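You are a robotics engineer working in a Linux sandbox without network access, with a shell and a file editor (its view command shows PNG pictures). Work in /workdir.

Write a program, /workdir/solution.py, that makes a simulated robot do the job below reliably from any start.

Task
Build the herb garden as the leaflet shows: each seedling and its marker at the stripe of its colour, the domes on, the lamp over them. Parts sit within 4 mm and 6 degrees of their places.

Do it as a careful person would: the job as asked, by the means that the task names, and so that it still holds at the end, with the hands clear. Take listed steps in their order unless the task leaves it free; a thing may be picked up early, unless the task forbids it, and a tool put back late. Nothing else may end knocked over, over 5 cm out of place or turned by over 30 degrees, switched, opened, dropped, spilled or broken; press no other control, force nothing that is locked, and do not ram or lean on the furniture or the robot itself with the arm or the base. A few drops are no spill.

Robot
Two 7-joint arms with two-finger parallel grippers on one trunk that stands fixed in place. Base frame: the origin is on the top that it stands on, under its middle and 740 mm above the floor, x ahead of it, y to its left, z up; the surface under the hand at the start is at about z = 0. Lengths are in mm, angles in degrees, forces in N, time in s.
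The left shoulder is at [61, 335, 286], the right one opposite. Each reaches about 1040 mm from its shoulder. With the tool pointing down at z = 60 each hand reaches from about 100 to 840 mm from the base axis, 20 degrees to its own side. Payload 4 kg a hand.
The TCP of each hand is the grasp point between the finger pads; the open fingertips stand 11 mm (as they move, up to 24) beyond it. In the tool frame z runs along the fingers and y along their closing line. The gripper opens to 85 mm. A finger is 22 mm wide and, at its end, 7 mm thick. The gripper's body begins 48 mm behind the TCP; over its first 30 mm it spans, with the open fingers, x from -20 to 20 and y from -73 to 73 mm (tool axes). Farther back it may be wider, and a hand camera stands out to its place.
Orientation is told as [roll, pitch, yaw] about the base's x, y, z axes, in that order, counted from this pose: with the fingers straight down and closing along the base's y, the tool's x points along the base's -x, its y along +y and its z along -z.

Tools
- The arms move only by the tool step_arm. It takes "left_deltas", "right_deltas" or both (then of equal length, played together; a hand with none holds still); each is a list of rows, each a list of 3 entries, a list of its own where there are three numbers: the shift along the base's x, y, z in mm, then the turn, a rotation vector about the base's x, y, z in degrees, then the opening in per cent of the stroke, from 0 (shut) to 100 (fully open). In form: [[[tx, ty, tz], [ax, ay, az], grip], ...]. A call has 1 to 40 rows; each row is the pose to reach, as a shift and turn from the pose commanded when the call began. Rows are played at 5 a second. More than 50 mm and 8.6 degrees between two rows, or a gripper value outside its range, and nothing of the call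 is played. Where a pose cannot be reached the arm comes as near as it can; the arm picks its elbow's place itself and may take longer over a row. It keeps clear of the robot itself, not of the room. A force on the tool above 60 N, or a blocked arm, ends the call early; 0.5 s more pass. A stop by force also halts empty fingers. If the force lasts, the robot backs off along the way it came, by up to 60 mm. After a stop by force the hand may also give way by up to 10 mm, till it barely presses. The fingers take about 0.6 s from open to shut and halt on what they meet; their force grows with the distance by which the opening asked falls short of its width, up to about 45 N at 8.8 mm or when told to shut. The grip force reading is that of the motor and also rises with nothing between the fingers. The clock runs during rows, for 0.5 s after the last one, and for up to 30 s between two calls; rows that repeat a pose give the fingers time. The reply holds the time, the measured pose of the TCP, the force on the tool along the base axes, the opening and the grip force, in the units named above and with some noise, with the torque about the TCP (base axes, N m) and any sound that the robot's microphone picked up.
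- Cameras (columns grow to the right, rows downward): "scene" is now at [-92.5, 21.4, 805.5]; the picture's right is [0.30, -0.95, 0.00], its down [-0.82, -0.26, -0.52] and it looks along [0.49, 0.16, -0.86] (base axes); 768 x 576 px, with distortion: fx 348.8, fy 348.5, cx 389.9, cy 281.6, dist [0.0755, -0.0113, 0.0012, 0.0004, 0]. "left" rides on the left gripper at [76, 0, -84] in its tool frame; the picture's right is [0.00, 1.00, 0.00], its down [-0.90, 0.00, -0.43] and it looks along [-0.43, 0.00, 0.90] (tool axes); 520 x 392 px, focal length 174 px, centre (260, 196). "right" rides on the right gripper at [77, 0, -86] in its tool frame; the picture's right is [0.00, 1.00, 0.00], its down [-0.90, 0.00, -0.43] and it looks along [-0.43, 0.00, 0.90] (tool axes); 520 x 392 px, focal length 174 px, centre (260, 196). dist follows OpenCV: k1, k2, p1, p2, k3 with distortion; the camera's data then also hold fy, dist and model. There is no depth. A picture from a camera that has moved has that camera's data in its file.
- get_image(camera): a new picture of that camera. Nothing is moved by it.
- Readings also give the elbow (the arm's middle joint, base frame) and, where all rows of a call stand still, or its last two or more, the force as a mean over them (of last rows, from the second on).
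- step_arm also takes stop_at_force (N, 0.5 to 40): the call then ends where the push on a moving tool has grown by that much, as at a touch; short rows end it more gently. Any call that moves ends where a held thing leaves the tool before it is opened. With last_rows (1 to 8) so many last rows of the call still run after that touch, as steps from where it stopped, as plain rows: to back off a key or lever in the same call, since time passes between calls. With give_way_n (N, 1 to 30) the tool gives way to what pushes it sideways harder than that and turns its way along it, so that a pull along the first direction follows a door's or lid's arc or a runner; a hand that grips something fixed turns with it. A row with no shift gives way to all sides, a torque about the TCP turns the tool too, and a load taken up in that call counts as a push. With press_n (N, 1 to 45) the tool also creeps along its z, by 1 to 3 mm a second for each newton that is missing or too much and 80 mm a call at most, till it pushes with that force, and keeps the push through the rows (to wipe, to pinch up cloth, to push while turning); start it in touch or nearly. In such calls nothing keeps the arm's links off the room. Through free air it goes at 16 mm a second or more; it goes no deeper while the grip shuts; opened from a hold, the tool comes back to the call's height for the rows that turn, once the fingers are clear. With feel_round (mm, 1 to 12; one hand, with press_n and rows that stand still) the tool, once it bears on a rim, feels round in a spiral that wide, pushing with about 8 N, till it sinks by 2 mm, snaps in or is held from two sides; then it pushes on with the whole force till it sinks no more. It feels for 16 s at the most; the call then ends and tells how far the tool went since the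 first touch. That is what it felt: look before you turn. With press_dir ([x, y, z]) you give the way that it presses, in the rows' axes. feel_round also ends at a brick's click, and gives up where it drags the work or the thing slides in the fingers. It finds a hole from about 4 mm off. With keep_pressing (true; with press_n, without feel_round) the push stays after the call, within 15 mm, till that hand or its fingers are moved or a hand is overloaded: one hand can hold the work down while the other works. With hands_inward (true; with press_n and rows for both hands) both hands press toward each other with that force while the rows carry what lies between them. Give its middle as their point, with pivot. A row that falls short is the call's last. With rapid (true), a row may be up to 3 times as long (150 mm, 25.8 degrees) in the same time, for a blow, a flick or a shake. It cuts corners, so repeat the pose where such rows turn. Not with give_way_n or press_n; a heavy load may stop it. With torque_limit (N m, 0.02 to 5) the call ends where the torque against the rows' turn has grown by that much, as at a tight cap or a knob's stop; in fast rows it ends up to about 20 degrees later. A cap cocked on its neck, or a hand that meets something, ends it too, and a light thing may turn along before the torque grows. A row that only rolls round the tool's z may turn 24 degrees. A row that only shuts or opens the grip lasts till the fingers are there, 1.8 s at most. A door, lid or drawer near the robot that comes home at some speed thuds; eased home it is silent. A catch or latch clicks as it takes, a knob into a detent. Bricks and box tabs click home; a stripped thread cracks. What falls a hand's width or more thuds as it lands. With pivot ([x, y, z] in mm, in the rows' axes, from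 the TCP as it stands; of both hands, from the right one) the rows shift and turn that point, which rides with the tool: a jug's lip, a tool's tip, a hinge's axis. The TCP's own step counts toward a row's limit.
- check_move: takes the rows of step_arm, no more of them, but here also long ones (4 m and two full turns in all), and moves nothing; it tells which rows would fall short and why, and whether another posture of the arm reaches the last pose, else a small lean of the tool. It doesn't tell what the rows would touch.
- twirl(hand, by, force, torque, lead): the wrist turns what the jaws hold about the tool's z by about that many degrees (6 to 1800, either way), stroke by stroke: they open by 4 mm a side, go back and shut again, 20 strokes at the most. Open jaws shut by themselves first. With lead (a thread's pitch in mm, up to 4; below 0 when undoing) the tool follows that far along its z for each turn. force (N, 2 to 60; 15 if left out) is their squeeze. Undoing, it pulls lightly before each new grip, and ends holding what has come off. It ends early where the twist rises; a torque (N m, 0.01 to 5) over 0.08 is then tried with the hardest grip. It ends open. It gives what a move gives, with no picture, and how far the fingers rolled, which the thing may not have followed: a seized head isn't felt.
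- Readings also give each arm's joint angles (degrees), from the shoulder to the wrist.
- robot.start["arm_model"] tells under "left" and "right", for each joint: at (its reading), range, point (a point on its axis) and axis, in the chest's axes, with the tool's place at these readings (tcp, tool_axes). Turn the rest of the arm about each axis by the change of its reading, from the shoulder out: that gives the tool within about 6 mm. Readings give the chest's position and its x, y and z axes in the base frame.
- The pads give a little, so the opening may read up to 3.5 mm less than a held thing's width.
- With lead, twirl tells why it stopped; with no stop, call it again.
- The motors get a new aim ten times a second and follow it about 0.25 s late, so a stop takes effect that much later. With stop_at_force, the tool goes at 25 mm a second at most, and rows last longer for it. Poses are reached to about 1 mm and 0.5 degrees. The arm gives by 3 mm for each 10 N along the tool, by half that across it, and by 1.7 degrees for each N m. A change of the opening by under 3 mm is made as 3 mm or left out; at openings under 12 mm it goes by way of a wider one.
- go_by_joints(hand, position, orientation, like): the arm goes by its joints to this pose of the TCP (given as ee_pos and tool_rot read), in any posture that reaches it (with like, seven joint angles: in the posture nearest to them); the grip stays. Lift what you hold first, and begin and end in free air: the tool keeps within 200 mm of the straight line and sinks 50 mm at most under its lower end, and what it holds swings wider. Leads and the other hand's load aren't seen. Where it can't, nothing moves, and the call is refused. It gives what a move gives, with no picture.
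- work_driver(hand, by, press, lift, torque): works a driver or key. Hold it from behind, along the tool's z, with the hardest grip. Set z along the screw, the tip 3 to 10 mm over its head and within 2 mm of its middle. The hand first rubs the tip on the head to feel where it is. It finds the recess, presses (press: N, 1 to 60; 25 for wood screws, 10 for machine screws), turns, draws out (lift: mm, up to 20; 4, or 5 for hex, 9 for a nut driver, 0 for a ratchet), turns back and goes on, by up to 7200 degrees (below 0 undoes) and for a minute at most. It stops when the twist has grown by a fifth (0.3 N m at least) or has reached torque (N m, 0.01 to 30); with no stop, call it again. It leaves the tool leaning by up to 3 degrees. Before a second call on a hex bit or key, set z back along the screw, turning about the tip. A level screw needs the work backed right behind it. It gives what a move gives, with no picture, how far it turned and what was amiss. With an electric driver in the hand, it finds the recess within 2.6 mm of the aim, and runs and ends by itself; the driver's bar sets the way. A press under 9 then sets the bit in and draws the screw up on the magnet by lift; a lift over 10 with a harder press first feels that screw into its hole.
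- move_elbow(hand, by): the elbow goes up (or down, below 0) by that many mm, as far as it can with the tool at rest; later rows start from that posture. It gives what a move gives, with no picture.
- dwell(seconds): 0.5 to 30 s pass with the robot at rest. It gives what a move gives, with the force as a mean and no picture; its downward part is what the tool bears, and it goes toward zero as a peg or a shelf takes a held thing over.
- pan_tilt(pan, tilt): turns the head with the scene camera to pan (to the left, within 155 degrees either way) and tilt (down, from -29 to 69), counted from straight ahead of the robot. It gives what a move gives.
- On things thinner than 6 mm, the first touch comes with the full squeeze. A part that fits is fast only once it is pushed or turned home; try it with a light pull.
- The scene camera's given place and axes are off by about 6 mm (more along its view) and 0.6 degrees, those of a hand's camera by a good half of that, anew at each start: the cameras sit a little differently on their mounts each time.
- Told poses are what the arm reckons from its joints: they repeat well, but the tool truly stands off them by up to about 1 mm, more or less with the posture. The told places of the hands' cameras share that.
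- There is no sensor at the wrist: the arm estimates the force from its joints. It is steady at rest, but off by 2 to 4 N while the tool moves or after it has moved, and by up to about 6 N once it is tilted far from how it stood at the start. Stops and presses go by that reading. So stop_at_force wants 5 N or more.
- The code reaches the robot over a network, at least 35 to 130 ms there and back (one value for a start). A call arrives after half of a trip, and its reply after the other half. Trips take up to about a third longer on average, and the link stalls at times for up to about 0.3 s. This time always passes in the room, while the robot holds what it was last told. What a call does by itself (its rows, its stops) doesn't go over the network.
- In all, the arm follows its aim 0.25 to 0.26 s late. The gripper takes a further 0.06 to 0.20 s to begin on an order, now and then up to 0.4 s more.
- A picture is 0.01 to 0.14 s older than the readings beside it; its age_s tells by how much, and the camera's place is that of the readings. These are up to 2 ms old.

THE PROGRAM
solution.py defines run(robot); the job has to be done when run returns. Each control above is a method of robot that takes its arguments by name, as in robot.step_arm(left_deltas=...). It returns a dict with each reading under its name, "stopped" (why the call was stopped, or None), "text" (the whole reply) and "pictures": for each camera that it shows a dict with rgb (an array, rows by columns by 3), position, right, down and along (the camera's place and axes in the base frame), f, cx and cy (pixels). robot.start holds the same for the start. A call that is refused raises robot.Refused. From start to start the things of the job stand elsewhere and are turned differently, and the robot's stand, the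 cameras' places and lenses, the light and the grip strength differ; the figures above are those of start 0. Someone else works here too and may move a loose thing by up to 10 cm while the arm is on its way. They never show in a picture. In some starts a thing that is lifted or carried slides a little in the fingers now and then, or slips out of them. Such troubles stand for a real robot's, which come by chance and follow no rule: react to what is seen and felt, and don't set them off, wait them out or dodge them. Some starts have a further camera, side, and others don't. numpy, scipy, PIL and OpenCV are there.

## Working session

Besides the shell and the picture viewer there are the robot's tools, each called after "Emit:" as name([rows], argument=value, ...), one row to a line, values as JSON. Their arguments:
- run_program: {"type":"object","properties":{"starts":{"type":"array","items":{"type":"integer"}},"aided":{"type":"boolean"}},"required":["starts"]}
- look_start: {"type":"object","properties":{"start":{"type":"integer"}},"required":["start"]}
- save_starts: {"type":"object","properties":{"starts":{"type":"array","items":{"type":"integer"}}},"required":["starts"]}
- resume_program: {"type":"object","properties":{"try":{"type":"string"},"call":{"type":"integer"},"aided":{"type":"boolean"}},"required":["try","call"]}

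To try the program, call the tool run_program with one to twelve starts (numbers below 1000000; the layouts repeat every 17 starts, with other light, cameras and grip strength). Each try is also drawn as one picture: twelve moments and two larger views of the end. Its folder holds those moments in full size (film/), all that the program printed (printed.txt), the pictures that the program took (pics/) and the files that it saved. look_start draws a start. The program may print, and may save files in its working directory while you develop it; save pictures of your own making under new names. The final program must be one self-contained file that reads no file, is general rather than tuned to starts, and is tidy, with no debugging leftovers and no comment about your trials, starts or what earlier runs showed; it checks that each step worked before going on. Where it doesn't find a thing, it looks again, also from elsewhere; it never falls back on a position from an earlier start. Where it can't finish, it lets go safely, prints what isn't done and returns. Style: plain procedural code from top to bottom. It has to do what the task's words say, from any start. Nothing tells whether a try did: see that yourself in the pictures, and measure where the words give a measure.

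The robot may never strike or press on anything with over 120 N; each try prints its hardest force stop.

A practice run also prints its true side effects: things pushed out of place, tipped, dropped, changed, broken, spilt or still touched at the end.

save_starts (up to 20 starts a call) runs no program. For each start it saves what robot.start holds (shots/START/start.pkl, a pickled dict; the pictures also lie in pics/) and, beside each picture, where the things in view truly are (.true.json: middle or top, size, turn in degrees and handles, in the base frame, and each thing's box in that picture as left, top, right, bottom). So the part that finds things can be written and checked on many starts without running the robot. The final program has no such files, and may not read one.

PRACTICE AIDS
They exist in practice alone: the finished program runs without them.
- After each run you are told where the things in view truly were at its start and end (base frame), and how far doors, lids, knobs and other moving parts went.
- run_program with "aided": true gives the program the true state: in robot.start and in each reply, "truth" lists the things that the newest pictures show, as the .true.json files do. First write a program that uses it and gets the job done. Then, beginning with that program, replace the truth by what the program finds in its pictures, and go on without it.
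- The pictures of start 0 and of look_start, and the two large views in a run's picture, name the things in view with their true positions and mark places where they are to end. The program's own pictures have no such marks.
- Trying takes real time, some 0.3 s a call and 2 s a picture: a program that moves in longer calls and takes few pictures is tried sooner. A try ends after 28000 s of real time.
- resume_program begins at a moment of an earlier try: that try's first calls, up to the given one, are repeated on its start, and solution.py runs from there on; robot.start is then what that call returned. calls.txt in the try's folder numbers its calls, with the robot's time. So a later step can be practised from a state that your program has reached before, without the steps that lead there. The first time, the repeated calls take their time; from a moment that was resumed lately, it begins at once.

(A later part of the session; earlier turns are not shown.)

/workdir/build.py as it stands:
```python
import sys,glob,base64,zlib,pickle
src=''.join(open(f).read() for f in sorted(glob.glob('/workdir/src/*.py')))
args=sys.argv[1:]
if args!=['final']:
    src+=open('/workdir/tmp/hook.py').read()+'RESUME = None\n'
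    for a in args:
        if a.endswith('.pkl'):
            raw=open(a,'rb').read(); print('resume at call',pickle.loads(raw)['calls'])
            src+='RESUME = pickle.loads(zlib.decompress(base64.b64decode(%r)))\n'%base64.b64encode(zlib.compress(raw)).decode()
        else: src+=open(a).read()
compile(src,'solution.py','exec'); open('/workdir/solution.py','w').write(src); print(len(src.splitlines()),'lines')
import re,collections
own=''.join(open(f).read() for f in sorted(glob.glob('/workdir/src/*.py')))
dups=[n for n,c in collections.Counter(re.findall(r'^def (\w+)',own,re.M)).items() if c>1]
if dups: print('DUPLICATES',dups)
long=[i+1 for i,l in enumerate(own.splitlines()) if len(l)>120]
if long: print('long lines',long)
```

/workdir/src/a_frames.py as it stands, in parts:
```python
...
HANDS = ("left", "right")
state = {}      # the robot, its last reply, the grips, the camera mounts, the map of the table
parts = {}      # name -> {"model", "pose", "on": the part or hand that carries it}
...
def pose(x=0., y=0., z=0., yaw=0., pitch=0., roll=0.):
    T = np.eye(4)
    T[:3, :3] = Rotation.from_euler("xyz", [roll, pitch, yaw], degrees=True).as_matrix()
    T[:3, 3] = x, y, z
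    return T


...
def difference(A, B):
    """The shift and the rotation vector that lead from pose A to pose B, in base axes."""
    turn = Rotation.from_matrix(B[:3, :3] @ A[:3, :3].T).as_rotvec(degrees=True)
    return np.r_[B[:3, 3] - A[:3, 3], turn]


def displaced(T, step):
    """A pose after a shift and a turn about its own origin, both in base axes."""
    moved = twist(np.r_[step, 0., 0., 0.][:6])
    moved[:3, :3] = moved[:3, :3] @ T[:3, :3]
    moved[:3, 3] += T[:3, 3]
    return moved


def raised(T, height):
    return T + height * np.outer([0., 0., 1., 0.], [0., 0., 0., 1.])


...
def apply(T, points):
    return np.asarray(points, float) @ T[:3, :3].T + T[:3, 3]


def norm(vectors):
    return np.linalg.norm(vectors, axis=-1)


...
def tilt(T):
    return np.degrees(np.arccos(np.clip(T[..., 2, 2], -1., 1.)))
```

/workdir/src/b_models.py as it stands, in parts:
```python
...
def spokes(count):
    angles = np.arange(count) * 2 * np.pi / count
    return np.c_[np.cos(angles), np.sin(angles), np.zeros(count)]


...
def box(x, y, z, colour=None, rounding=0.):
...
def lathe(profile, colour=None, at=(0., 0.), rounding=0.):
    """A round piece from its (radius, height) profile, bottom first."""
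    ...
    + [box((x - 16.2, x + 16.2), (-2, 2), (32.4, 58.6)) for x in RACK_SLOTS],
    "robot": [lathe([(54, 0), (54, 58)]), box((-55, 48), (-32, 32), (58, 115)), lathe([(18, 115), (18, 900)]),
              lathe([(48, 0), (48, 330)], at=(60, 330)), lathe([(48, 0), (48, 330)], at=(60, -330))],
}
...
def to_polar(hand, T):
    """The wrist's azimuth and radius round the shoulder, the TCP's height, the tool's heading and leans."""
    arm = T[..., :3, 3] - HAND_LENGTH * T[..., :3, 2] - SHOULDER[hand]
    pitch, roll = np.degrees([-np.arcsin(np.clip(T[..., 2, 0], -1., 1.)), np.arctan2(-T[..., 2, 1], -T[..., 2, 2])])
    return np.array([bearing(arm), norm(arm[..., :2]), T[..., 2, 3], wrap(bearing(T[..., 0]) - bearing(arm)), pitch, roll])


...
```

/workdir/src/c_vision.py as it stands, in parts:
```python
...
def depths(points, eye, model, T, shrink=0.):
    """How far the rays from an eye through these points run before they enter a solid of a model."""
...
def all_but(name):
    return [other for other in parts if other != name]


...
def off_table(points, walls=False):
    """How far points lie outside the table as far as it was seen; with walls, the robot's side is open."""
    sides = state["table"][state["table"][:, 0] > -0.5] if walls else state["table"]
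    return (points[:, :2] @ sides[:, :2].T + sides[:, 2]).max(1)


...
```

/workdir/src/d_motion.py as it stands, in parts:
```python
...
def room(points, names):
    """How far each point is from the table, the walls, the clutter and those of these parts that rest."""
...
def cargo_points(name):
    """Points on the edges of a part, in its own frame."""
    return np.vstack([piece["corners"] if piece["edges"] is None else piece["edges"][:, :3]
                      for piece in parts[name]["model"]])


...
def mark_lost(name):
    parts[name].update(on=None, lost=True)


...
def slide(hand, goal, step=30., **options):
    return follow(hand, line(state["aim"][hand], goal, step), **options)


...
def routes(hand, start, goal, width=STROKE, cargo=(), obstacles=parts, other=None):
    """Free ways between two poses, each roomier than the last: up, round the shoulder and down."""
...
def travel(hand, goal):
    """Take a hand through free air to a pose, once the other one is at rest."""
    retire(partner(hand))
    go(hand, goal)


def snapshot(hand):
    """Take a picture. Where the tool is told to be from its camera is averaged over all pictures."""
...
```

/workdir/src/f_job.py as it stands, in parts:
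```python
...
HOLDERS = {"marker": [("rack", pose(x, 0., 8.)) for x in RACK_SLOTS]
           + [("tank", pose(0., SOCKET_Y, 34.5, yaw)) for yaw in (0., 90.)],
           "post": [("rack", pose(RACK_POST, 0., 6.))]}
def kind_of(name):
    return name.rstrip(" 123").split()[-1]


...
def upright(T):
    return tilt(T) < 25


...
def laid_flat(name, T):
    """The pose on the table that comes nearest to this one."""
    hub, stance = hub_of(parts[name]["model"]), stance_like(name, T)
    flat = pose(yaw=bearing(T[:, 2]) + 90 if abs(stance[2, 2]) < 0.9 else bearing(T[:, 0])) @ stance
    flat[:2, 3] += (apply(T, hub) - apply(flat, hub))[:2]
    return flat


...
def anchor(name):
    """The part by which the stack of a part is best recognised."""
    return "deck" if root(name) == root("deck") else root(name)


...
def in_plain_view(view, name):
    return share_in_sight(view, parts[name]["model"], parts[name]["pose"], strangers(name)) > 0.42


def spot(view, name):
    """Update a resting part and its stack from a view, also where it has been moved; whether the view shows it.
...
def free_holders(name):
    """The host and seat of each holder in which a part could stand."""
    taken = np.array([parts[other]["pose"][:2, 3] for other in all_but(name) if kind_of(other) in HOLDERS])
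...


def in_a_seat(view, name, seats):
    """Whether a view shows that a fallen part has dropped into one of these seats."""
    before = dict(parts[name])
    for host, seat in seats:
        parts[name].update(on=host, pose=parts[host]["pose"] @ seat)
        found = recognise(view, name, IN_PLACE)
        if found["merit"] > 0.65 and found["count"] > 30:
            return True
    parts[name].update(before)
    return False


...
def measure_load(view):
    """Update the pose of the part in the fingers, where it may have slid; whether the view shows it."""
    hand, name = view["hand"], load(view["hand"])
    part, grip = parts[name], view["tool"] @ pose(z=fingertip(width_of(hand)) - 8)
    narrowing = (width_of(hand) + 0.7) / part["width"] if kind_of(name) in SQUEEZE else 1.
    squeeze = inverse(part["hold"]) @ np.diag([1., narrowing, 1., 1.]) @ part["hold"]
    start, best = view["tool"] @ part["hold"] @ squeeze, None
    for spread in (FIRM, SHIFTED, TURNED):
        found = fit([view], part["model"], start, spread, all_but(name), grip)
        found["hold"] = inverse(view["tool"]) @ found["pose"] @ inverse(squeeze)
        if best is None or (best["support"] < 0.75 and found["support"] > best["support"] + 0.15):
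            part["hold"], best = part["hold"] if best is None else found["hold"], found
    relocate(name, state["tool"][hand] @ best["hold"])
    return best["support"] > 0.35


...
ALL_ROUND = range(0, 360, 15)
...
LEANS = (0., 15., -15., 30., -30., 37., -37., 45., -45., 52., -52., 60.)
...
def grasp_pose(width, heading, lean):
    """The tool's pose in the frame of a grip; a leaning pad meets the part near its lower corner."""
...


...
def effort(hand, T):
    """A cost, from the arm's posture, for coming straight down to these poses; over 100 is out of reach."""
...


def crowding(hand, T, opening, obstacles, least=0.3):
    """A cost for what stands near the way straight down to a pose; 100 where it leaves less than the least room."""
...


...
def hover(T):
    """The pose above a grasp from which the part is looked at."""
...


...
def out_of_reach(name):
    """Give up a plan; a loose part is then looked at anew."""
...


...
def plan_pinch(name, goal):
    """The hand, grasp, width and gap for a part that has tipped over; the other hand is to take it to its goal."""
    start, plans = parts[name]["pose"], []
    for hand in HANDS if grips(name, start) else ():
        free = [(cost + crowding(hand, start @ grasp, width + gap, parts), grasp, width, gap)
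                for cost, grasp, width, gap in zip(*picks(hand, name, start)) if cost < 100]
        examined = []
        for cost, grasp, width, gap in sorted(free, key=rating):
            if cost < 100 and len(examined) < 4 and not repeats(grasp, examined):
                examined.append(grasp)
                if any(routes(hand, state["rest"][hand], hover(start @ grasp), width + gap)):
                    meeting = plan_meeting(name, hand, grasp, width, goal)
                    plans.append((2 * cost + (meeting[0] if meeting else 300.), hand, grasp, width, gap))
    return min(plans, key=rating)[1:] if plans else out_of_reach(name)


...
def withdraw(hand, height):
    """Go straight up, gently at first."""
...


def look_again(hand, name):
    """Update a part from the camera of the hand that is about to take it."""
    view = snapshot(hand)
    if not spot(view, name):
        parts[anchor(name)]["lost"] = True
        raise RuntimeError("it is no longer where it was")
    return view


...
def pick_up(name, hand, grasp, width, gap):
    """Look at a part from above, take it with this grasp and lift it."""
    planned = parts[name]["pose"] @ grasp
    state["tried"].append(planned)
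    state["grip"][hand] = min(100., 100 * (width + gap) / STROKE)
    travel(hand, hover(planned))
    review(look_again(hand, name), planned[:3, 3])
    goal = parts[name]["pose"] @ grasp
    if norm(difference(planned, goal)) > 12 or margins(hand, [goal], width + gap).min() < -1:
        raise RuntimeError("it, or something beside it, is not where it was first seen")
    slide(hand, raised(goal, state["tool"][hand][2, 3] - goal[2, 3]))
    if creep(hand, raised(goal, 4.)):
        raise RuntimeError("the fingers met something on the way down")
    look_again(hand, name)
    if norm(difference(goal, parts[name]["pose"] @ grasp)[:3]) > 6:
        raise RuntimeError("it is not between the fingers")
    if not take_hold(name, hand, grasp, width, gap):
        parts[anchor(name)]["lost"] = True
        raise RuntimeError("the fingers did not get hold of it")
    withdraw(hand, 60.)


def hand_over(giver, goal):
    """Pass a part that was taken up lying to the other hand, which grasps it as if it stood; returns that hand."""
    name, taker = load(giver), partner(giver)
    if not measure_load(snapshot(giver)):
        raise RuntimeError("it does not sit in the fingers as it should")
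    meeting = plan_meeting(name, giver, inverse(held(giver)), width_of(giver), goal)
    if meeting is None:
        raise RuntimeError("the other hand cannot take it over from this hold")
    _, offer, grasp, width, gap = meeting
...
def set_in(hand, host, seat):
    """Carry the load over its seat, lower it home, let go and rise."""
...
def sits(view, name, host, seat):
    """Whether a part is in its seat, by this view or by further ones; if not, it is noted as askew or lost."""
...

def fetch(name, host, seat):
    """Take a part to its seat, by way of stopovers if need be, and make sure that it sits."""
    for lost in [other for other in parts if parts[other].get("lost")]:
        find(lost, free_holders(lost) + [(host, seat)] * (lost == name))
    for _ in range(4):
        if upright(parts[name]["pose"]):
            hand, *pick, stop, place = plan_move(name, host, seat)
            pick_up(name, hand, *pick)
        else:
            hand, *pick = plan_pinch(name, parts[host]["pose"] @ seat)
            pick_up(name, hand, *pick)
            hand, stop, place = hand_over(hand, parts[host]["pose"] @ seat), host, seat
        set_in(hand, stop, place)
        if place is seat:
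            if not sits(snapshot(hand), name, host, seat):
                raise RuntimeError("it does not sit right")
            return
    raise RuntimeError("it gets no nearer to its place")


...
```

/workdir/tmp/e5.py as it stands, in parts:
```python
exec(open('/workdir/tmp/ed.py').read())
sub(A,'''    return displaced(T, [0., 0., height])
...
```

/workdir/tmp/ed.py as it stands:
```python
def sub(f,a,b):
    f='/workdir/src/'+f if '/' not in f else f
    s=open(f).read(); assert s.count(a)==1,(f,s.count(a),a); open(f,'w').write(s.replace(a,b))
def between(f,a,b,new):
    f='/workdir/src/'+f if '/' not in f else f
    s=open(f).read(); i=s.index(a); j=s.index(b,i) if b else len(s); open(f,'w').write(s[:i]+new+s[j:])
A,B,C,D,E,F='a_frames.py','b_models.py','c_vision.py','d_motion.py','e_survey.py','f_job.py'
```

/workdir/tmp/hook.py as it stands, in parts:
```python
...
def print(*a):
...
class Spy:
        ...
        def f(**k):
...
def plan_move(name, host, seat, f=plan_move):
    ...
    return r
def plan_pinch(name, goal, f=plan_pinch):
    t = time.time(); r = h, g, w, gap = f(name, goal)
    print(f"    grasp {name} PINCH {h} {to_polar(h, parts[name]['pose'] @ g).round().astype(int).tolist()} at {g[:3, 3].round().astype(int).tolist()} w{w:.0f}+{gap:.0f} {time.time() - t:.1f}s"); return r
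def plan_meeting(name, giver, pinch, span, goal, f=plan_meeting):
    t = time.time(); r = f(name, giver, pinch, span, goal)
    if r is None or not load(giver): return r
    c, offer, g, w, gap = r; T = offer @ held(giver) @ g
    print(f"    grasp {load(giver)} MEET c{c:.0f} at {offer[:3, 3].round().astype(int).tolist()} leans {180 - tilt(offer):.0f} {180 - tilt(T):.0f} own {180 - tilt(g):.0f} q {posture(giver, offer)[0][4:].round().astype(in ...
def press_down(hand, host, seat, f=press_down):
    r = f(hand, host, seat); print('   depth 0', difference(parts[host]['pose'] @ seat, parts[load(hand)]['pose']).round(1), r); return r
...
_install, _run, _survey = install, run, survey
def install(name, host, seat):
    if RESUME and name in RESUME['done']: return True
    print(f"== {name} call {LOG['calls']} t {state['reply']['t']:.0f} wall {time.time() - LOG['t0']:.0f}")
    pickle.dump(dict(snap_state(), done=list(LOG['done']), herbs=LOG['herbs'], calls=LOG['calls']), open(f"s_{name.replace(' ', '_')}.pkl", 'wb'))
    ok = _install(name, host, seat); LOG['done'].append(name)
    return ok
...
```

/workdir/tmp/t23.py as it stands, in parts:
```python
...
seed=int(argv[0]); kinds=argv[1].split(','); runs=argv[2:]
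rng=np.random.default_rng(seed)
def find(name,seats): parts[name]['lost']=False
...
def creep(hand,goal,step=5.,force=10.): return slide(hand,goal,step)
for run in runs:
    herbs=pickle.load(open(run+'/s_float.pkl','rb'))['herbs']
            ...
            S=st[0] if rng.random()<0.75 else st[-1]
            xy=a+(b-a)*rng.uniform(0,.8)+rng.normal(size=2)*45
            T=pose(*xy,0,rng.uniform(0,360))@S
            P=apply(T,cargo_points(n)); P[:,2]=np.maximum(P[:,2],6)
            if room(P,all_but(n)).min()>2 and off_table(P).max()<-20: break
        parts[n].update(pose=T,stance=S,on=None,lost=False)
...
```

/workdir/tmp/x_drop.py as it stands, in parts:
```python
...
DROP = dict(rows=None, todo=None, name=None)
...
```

```bash
cd /workdir && cat > tmp/e1.py <<'EOF'
exec(open('/workdir/tmp/ed.py').read())
sub(B,'''    "robot": [lathe([(54, 0), (54, 58)]), box((-55, 48), (-32, 32), (58, 115)), lathe([(18, 115), (18, 900)]),
              lathe([(48, 0), (48, 330)], at=(60, 330)), lathe([(48, 0), (48, 330)], at=(60, -330))],''',
'''    "robot": [lathe([(54, 0), (54, 58)]), box((-55, 48), (-32, 32), (58, 115)), box((-110, 72), (-31, 31), (76, 105)),
              lathe([(18, 115), (18, 900)])] + [lathe([(48, 0), (48, 330)], at=(60, y)) for y in (330, -330)],''')
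sub(F,'''        if found["merit"] > 0.65 and found["count"] > 30:
''','''        if found["merit"] > 0.65 and found["count"] > 30 and norm(difference(parts[name]["pose"], found["pose"])) < 4:
''')
sub(F,'''    return best["support"] > 0.35
''','''    return best["support"] > 0.35 or best["count"] < 12
''')
sub(F,'''where it may have slid; whether the view shows it."""''','''where it may have slid; false if the view speaks against it."""''')
sub(F,'''    if not spot(view, name):
        parts[anchor(name)]["lost"] = True
        raise RuntimeError("it is no longer where it was")
    return view
''','''    if not spot(view, name) and in_plain_view(view, anchor(name)):
        give_up(name, "it is no longer where it was")
    return view
''')
sub(F,'''def look_again(hand, name):''','''def give_up(name, reason):
    """Break off; the part and its stack are then looked for anew."""
    parts[anchor(name)]["lost"] = True
    if kind_of(name) in HOLDERS:
        mark_lost(name)
    raise RuntimeError(reason)


def look_again(hand, name):''')
sub(F,'''        raise RuntimeError("the fingers met something on the way down")
''','''        withdraw(hand, 60.)
        give_up(name, "the fingers met something on the way down")
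''')
sub(F,'''        parts[anchor(name)]["lost"] = True
        raise RuntimeError("the fingers did not get hold of it")
''','''        give_up(name, "the fingers did not get hold of it")
''')
sub(F,'''    """The hand, grasp, width and gap for a part that has tipped over; the other hand is to take it to its goal."""''',
'''    """The cost, hand, grasp, width and gap for a lying part, which the other hand is to take to its goal; or None."""''')
sub(F,'''    return min(plans, key=rating)[1:] if plans else out_of_reach(name)
''','''    return min(plans, key=rating, default=None)


def plan_drag(name):
    """The hand, its pose and the shift with which shut fingertips draw a lying part into the open; or None."""
    model, start = parts[name]["model"], parts[name]["pose"]
    over = apply(start, model[0]["middle"]) + [0., 0., 100.]
    crest = over - Z * depths((over - Z)[None], over, model, start)
    footprint = apply(start, cargo_points(name)) * [1, 1, 0] + 25 * Z
    tools = np.array([pose(*crest) @ grasp_pose(0., heading, lean) for heading in ALL_ROUND for lean in LEANS])
    plans = []
    for hand, shift in itertools.product(HANDS, 55 * spokes(16)):
        rooms = [room(footprint + share * shift, all_but(name)).min() for share in np.linspace(0., 1., 6)]
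        if min(rooms) > min(rooms[0], 5.) - 1 and off_table(footprint + shift).max() < -20:
            costs = effort(hand, tools) + effort(hand, pose(*shift) @ tools) + 0.3 * (180 - tilt(tools))
            costs += 2 * (25 - rooms[-1]) + 0.1 * abs(crest[0] + shift[0] - 380)
            plans += [(cost, hand, T, shift) for cost, T in zip(costs, tools) if cost < 100]
    for _, hand, T, shift in sorted(plans, key=rating)[:1500]:
        if (all(crowding(hand, displaced(T, share * shift), 0., all_but(name), 3.) < 100 for share in (0., 0.5, 1.))
                and any(routes(hand, state["rest"][hand], hover(T), 0.))):
            return hand, T, shift
    return None
''')
sub(F,'''def hand_over(giver, goal):''','''def drag_clear(name, hand, start, shift):
    """Press on a lying part with shut fingertips and draw it along the table."""
    state["grip"][hand] = 0.
    travel(hand, hover(start))
    slide(hand, raised(start, 25.), 15.)
    creep(hand, raised(start, -6.), 2.5, 6.)
    mark_lost(name)
    slide(hand, displaced(state["aim"][hand], shift), 6., press_n=8., press_dir=[0., 0., -1.])
    withdraw(hand, 70.)


def hand_over(giver, goal):''')
between(F,'def fetch(','def install(','''def take_up(name, goal):
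    """Get a lying part into a hand, held as if it had stood; returns that hand, or None if it was only drawn clear."""
    pinch = plan_pinch(name, goal)
    on_table = abs(difference(laid_flat(name, parts[name]["pose"]), parts[name]["pose"])[2]) < 5
    drag = on_table and (not pinch or pinch[0] > 125 > 60 * len(state["tried"])) and plan_drag(name)
    if drag:
        state["tried"].append(drag[1])
        return drag_clear(name, *drag)
    if not pinch:
        out_of_reach(name)
    pick_up(name, *pinch[1:])
    return hand_over(pinch[1], goal)


def fetch(name, host, seat):
    """Take a part to its seat, by way of stopovers if need be, and make sure that it sits."""
    for _ in range(4):
        for lost in [other for other in parts if parts[other].get("lost")]:
            find(lost, free_holders(lost) + [(host, seat)] * (lost == name))
        if upright(parts[name]["pose"]):
            hand, *pick, stop, place = plan_move(name, host, seat)
            pick_up(name, hand, *pick)
        else:
            hand, stop, place = take_up(name, parts[host]["pose"] @ seat), host, seat
        if hand:
            set_in(hand, stop, place)
        if hand and place is seat:
            if not sits(snapshot(hand), name, host, seat):
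                raise RuntimeError("it does not sit right")
            return
    raise RuntimeError("it gets no nearer to its place")


''')
between('/workdir/tmp/hook.py','def plan_pinch(','def plan_meeting(','''def plan_pinch(name, goal, f=plan_pinch):
    t = time.time(); r = f(name, goal)
    if r is None: print(f'    grasp {name} no pinch'); return r
    c, h, g, w, gap = r
    print(f"    grasp {name} PINCH c{c:.0f} {h} {to_polar(h, parts[name]['pose'] @ g).round().astype(int).tolist()} at {g[:3, 3].round().astype(int).tolist()} w{w:.0f}+{gap:.0f} {time.time() - t:.1f}s"); return r
def plan_drag(name, f=plan_drag):
    t = time.time(); r = f(name)
    print(f"    grasp {name} DRAG", r and f"{r[0]} {to_polar(r[0], r[1]).round().astype(int).tolist()} by {r[2].round().tolist()} lean {180 - tilt(r[1]):.0f}", f"{time.time() - t:.1f}s"); return r
''')
sub('/workdir/tmp/t23.py',"for run in runs:","""def drag_clear(name,hand,start,shift,f=drag_clear):
    f(name,hand,start,shift); parts[name]['pose']=displaced(parts[name]['pose'],shift)
for run in runs:""")
sub('/workdir/tmp/t23.py',"xy=a+(b-a)*rng.uniform(0,.8)+rng.normal(size=2)*45","xy=a+(b-a)*rng.uniform(0,1)+rng.normal(size=2)*70")
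sub('/workdir/tmp/t23.py',"if room(P,all_but(n)).min()>2 and","if (TIGHT>room(P*[1,1,0]+[0,0,25],all_but(n)).min()) and room(P,all_but(n)).min()>2 and")
sub('/workdir/tmp/t23.py',"rng=np.random","import os; TIGHT=float(os.environ.get('TIGHT',99))\nrng=np.random")
EOF
python3 tmp/e1.py && python3 build.py && R=$(awk '{print $2}' tmp/layouts.txt) && (TIGHT=12 timeout 560 python3 tmp/t23.py 1 marker $R > tmp/o1.txt 2>&1 & TIGHT=12 timeout 560 python3 tmp/t23.py 3 float,seedling,dome $R > tmp/o2.txt 2>&1; wait); cat tmp/o1.txt tmp/o2.txt | cut -c11-260 | sed 's/|MEET[^|]*//g'
```

```text
2220 lines
long lines [301, 669, 841, 1050, 1614, 2001]
1 thyme marker [471.0, 651.0] tilt 96 dir 134 gap 9 OK 4s PINCH c38 left at [0, 20, 31] w34+16 3.7s
1 chives marker [438.0, 435.0] tilt 96 dir 172 gap 8 OK 4s PINCH c31 left at [0, 18, 29] w34+16 3.2s
2 chives marker [307.0, 13.0] tilt 96 dir -165 gap -5 FAIL 13s no pinch|DRAG None 2.3s|chives marker: no hand can take it to its place|no pinch|DRAG None 2.5s|chives marker: no hand can take it to its place|no pinch|DRAG None 2.5s|chives marker: no h
3 chives marker [161.0, 298.0] tilt 90 dir -80 gap 10 OK 6s no pinch|DRAG left by [51.0, 21.0, 0.0] lean 37 0.3s|PINCH c341 right at [14, 0, 42] w4+16 1.2s|DRAG left by [55.0, 0.0, 0.0] lean 30 0.2s|PINCH c47 right at [14, 0, 5] w3+16 3.3s
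4 chives marker [433.0, -155.0] tilt 96 dir -78 gap 6 OK 6s no pinch|DRAG right by [-21.0, -51.0, 0.0] lean 0 0.2s|PINCH c103 left at [-1, 19, 35] w44+16 3.9s
5 chives marker [316.0, -26.0] tilt 96 dir -73 gap -5 FAIL 12s no pinch|DRAG None 2.2s|chives marker: no hand can take it to its place|no pinch|DRAG None 2.3s|chives marker: no hand can take it to its place|no pinch|DRAG None 2.5s|chives marker: no h
6 chives marker [227.0, 260.0] tilt 96 dir 5 gap 10 OK 6s PINCH c43 right at [0, 18, 29] w34+16 5.1s
7 chives marker [365.0, -96.0] tilt 96 dir -149 gap -5 FAIL 12s no pinch|DRAG None 2.3s|chives marker: no hand can take it to its place|no pinch|DRAG None 2.4s|chives marker: no hand can take it to its place|no pinch|DRAG None 2.3s|chives marker: no 
8 chives marker [307.0, 336.0] tilt 96 dir 10 gap 3 OK 7s PINCH c383 left at [3, 22, 39] w44+16 1.2s|DRAG left by [39.0, 39.0, 0.0] lean 15 0.2s|PINCH c36 left at [0, 20, 31] w34+16 4.3s
9 basil marker [329.0, 314.0] tilt 96 dir 45 gap 4 OK 6s PINCH c71 right at [0, 23, 3] w14+16 5.4s
9 chives marker [329.0, 296.0] tilt 96 dir 48 gap 6 OK 6s PINCH c73 right at [0, 23, 3] w14+16 5.2s
0 basil marker [446.0, -10.0] tilt 96 dir -177 gap 7 OK 5s PINCH c68 left at [-1, 20, 34] w42+16 4.6s
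0 chives marker [481.0, 65.0] tilt 90 dir 67 gap 2 OK 6s no pinch|DRAG left by [39.0, 39.0, 0.0] lean 0 0.1s|PINCH c25 left at [14, 0, 5] w3+16 4.2s
1 chives marker [326.0, 228.0] tilt 96 dir -93 gap -5 FAIL 12s no pinch|DRAG None 2.6s|chives marker: no hand can take it to its place|no pinch|DRAG None 2.4s|chives marker: no hand can take it to its place|no pinch|DRAG None 2.6s|chives marker: no h
3 basil marker [425.0, 330.0] tilt 90 dir -6 gap 9 OK 3s PINCH c39 left at [14, 0, 5] w3+16 1.8s
3 chives marker [203.0, 214.0] tilt 96 dir 43 gap 10 OK 5s PINCH c69 right at [0, 23, 3] w14+16 4.2s
7 basil marker [380.0, 205.0] tilt 96 dir 89 gap 3 OK 9s PINCH c377 left at [-2, 21, 25] w50+16 1.6s|DRAG left by [-21.0, 51.0, 0.0] lean 15 0.2s|PINCH c38 left at [0, 20, 31] w34+16 6.7s
7 chives marker [280.0, 66.0] tilt 96 dir -32 gap 3 FAIL 7s no pinch|DRAG None 0.2s|chives marker: no hand can take it to its place|no pinch|DRAG None 0.2s|chives marker: no hand can take it to its place|no pinch|DRAG None 0.2s|chives marker: no hand
5 basil marker [315.0, -30.0] tilt 96 dir -137 gap -5 FAIL 12s no pinch|DRAG None 2.3s|basil marker: no hand can take it to its place|no pinch|DRAG None 2.4s|basil marker: no hand can take it to its place|no pinch|DRAG None 2.3s|basil marker: no hand
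5 chives marker [347.0, -182.0] tilt 90 dir -50 gap 4 OK 6s PINCH c366 right at [24, 0, 49] w4+16 1.0s|DRAG right by [-0.0, -55.0, 0.0] lean 0 0.2s|no pinch|DRAG right by [-0.0, -55.0, 0.0] lean 0 0.2s|PINCH c47 right at [21, 0, 8] w3+16 3.5s
1 float [402.0, 263.0] tilt 99 dir -56 gap 5 FAIL 2s no pinch|DRAG None 0.1s|float: no hand can take it to its place|no pinch|DRAG None 0.1s|float: no hand can take it to its place|no pinch|DRAG None 0.1s|float: no hand can take it to its place
1 chives seedling [474.0, -77.0] tilt 82 dir 148 gap 7 OK 11s PINCH c16 right at [0, 13, 46] w38+16 8.8s
1 dome 1 [231.0, 198.0] tilt 90 dir -133 gap 4 OK 11s PINCH c402 left at [0, 12, 29] w57+8 1.2s|DRAG right by [-21.0, -51.0, 0.0] lean 0 0.2s|PINCH c27 right at [0, 15, 22] w57+16 8.0s
1 dome 2 [220.0, 137.0] tilt 90 dir -74 gap 3 OK 11s no pinch|DRAG right by [-21.0, -51.0, 0.0] lean 0 0.2s|PINCH c24 right at [0, 15, 22] w57+16 9.1s
1 dome 3 [432.0, 45.0] tilt 90 dir 98 gap 8 OK 17s no pinch|DRAG left by [-0.0, -55.0, 0.0] lean 0 0.1s|PINCH c19 right at [0, 10, 22] w57+16 14.1s
2 float [338.0, -24.0] tilt 99 dir -70 gap 3 FAIL 2s no pinch|DRAG None 0.1s|float: no hand can take it to its place|no pinch|DRAG None 0.1s|float: no hand can take it to its place|no pinch|DRAG None 0.1s|float: no hand can take it to its place
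2 chives seedling [153.0, -248.0] tilt 90 dir -167 gap 7 OK 4s no pinch|DRAG right by [55.0, 0.0, 0.0] lean 52 0.4s|PINCH c81 left at [0, 22, 35] w38+16 1.8s
2 dome 2 [357.0, -130.0] tilt 180 dir 67 gap 6 OK 24s PINCH c74 right at [0, 0, 12] w57+16 22.2s
3 float [174.0, 207.0] tilt 99 dir 20 gap 5 FAIL 1s no pinch|DRAG None 0.1s|float: no hand can take it to its place|no pinch|DRAG None 0.1s|float: no hand can take it to its place|no pinch|DRAG None 0.1s|float: no hand can take it to its place
3 chives seedling [121.0, -9.0] tilt 90 dir 139 gap 8 OK 9s no pinch|DRAG left by [55.0, 0.0, 0.0] lean 52 1.1s|PINCH c35 left at [0, 15, 42] w38+16 5.4s
3 dome 2 [98.0, 66.0] tilt 90 dir 7 gap 7 OK 9s PINCH c85 right at [0, 15, 22] w57+8 7.0s
4 float [453.0, -74.0] tilt 99 dir 74 gap 9 OK 15s PINCH c21 right at [0, 14, 6] w25+16 13.3s
4 chives seedling [235.0, -362.0] tilt 90 dir -53 gap 2 OK 7s PINCH c399 right at [0, 19, 56] w38+8 1.2s|DRAG right by [21.0, -51.0, 0.0] lean 15 0.2s|PINCH c50 right at [0, 15, 46] w38+16 3.4s
4 dome 2 [457.0, -350.0] tilt 90 dir -41 gap 8 OK 9s PINCH c25 right at [0, 15, 22] w57+16 6.7s
5 float [300.0, -26.0] tilt 99 dir -23 gap 4 OK 15s PINCH c21 right at [0, 14, 6] w25+16 13.5s
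5 basil seedling [280.0, -195.0] tilt 90 dir 165 gap 5 OK 12s no pinch|DRAG right by [39.0, -39.0, 0.0] lean 15 0.2s|PINCH c42 right at [0, 20, 42] w38+16 10.2s
5 chives seedling [387.0, -186.0] tilt 82 dir -178 gap 6 OK 13s no pinch|DRAG right by [39.0, -39.0, 0.0] lean 0 0.2s|PINCH c16 right at [0, 13, 46] w38+16 10.3s
5 dome 2 [486.0, -196.0] tilt 90 dir -153 gap 6 OK 10s PINCH c17 right at [0, 10, 22] w57+16 7.7s
6 float [55.0, 51.0] tilt 90 dir -42 gap 10 FAIL 6s no pinch|DRAG None 1.6s|float: no hand can take it to its place|no pinch|DRAG None 1.7s|float: no hand can take it to its place|no pinch|DRAG None 1.6s|float: no hand can take it to its place
6 chives seedling [141.0, -258.0] tilt 90 dir 72 gap 5 OK 3s PINCH c58 left at [0, 15, 46] w38+16 1.6s
6 dome 1 [275.0, 96.0] tilt 90 dir 1 gap 3 OK 15s PINCH c22 left at [0, 15, 22] w57+16 12.4s
6 dome 2 [396.0, -150.0] tilt 90 dir 15 gap 5 OK 6s PINCH c24 left at [0, 10, 22] w57+16 4.2s
7 float [281.0, -218.0] tilt 99 dir 19 gap 3 OK 9s PINCH c68 left at [0, 19, 31] w7+16 6.8s
7 thyme seedling [373.0, -616.0] tilt 90 dir 66 gap 5 OK 13s PINCH c136 right at [0, 14, 32] w38+8 3.8s|DRAG right by [-21.0, -51.0, 0.0] lean 0 0.2s|PINCH c23 right at [0, 13, 44] w38+16 6.7s
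7 chives seedling [288.0, -402.0] tilt 82 dir 161 gap 11 OK 3s no pinch|DRAG right by [39.0, -39.0, 0.0] lean 15 0.2s|PINCH c37 right at [0, 15, 44] w38+16 1.4s
7 dome 2 [486.0, -284.0] tilt 90 dir 56 gap 5 OK 6s PINCH c25 right at [0, 15, 22] w57+16 4.1s
8 float [487.0, 409.0] tilt 90 dir -48 gap 11 OK 7s PINCH c24 left at [0, 14, 8] w25+16 5.2s
8 thyme seedling [320.0, 136.0] tilt 90 dir -39 gap 12 OK 11s PINCH c24 left at [0, 13, 44] w38+16 8.6s
8 chives seedling [301.0, 40.0] tilt 82 dir -162 gap 5 OK 16s no pinch|DRAG left by [51.0, -21.0, 0.0] lean 0 0.2s|PINCH c22 left at [0, 13, 46] w38+16 13.0s
8 dome 2 [511.0, 97.0] tilt 90 dir 38 gap 9 OK 10s PINCH c35 left at [0, 12, 20] w57+16 7.6s
9 float [286.0, 203.0] tilt 99 dir -81 gap 11 FAIL 7s no pinch|DRAG right by [51.0, -21.0, 0.0] lean 0 0.2s|no pinch|DRAG left by [-0.0, -55.0, 0.0] lean 0 0.2s|no pinch|DRAG left by [-0.0, -55.0, 0.0] lean 0 0.2s|no pinch|DRAG left by [0.0, 55.0, 0.
9 chives seedling [284.0, -195.0] tilt 90 dir -12 gap 7 OK 13s PINCH c25 left at [0, 13, 44] w38+16 10.8s
9 dome 1 [295.0, -91.0] tilt 90 dir -165 gap 5 OK 12s no pinch|DRAG right by [51.0, -21.0, 0.0] lean 0 0.2s|PINCH c19 right at [0, 15, 22] w57+16 9.6s
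9 dome 2 [479.0, -30.0] tilt 180 dir 90 gap 8 OK 25s PINCH c74 right at [0, 0, 12] w57+16 22.7s
0 float [258.0, -219.0] tilt 90 dir 59 gap 9 OK 4s PINCH c110 left at [0, 24, 41] w7+8 2.1s
0 chives seedling [269.0, -346.0] tilt 90 dir -5 gap 8 OK 4s no pinch|DRAG right by [39.0, -39.0, 0.0] lean 15 0.2s|PINCH c31 right at [0, 22, 46] w38+16 1.9s
0 dome 1 [462.0, -398.0] tilt 180 dir -134 gap 11 OK 18s PINCH c76 right at [-1, -4, 10] w57+16 15.7s
0 dome 2 [545.0, -244.0] tilt 90 dir -69 gap 5 OK 9s no pinch|DRAG right by [-21.0, -51.0, 0.0] lean 15 0.2s|PINCH c55 right at [0, 20, 17] w57+16 6.7s
0 dome 3 [268.0, -355.0] tilt 90 dir -23 gap 10 OK 10s no pinch|DRAG right by [51.0, -21.0, 0.0] lean 15 0.2s|PINCH c306 right at [0, 12, 24] w57+16 2.1s|DRAG right by [39.0, -39.0, 0.0] lean 0 0.2s|PINCH c24 right at [0, 10, 22] w57+16 5.4s
1 float [185.0, 243.0] tilt 99 dir -14 gap 4 OK 11s PINCH c30 left at [0, 17, 12] w25+16 9.1s
1 chives seedling [262.0, 74.0] tilt 90 dir 176 gap 9 OK 10s PINCH c22 right at [0, 13, 44] w38+16 7.6s
1 dome 2 [302.0, -34.0] tilt 90 dir 67 gap 8 OK 13s PINCH c22 right at [0, 15, 22] w57+16 11.1s
2 float [409.0, 331.0] tilt 99 dir -139 gap 4 OK 9s PINCH c99 left at [0, 22, 31] w7+8 7.8s
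2 chives seedling [389.0, -72.0] tilt 90 dir -59 gap 6 OK 8s PINCH c85 left at [0, 20, 42] w38+8 5.9s
3 float [329.0, 293.0] tilt 90 dir 44 gap 3 OK 3s PINCH c76 right at [0, 24, 1] w25+16 1.6s
3 chives seedling [287.0, -20.0] tilt 82 dir 57 gap 8 OK 6s PINCH c31 left at [0, 20, 44] w38+16 4.8s
3 dome 2 [559.0, 58.0] tilt 90 dir 104 gap 11 OK 16s no pinch|DRAG left by [-21.0, -51.0, 0.0] lean 0 0.1s|PINCH c23 right at [0, 10, 22] w57+16 13.4s
7 float [303.0, 223.0] tilt 99 dir -81 gap 5 OK 8s PINCH c95 right at [0, 22, 31] w7+8 6.0s
7 chives seedling [397.0, -108.0] tilt 90 dir -67 gap 10 OK 11s no pinch|DRAG right by [-39.0, -39.0, 0.0] lean 0 0.1s|PINCH c18 right at [0, 13, 44] w38+16 8.4s
7 dome 2 [492.0, 7.0] tilt 90 dir 130 gap 5 OK 11s PINCH c19 left at [0, 10, 22] w57+16 9.4s
5 float [199.0, -217.0] tilt 99 dir -92 gap 6 FAIL 6s no pinch|DRAG None 1.9s|float: no hand can take it to its place|no pinch|DRAG None 1.9s|float: no hand can take it to its place|no pinch|DRAG None 1.8s|float: no hand can take it to its place
5 chives seedling [237.0, -350.0] tilt 90 dir 48 gap 9 OK 9s no pinch|DRAG right by [51.0, -21.0, 0.0] lean 15 0.1s|PINCH c36 right at [0, 20, 46] w38+16 7.0s
5 dome 2 [368.0, -294.0] tilt 180 dir -51 gap 5 OK 19s PINCH c76 right at [0, 0, 12] w57+16 17.1s
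6 float [384.0, 191.0] tilt 99 dir 78 gap 8 OK 10s PINCH c130 left at [0, 25, 37] w7+8 2.1s|DRAG left by [-0.0, -55.0, 0.0] lean 0 0.1s|no pinch|DRAG left by [0.0, 55.0, 0.0] lean 0 0.1s|PINCH c129 left at [0, 25, 37] w7+8 2.2s|DRAG left by [-0.0, -5
6 chives seedling [413.0, -57.0] tilt 82 dir 120 gap 7 OK 7s PINCH c123 right at [0, 20, 35] w38+8 4.8s
0 float [327.0, -229.0] tilt 99 dir 154 gap 9 OK 9s PINCH c85 left at [0, 25, 37] w7+16 7.1s
```

```bash
cd /workdir && cat > tmp/e1.py <<'EOF'
exec(open('/workdir/tmp/ed.py').read())
sub(F,'''    drag = on_table and (not pinch or pinch[0] > 125 > 60 * len(state["tried"])) and plan_drag(name)
''','''    awkward = not pinch or (pinch[0] > 80 and len(state["tried"]) < 3)
    drag = on_table and awkward and plan_drag(name)
''')
EOF
python3 tmp/e1.py; cat >> tmp/x_drop.py <<'EOF'
def plan_pinch(name, goal, f=plan_pinch):
    r = f(name, goal)
    return (99.,) + r[1:] if r and len(state['tried']) < 2 and DROP['todo'].random() < 0.5 else r
EOF
python3 build.py tmp/x_drop.py; cp -r src src_bak5
```

```text
2273 lines
long lines [301, 669, 841, 1050, 1614, 2001]
```

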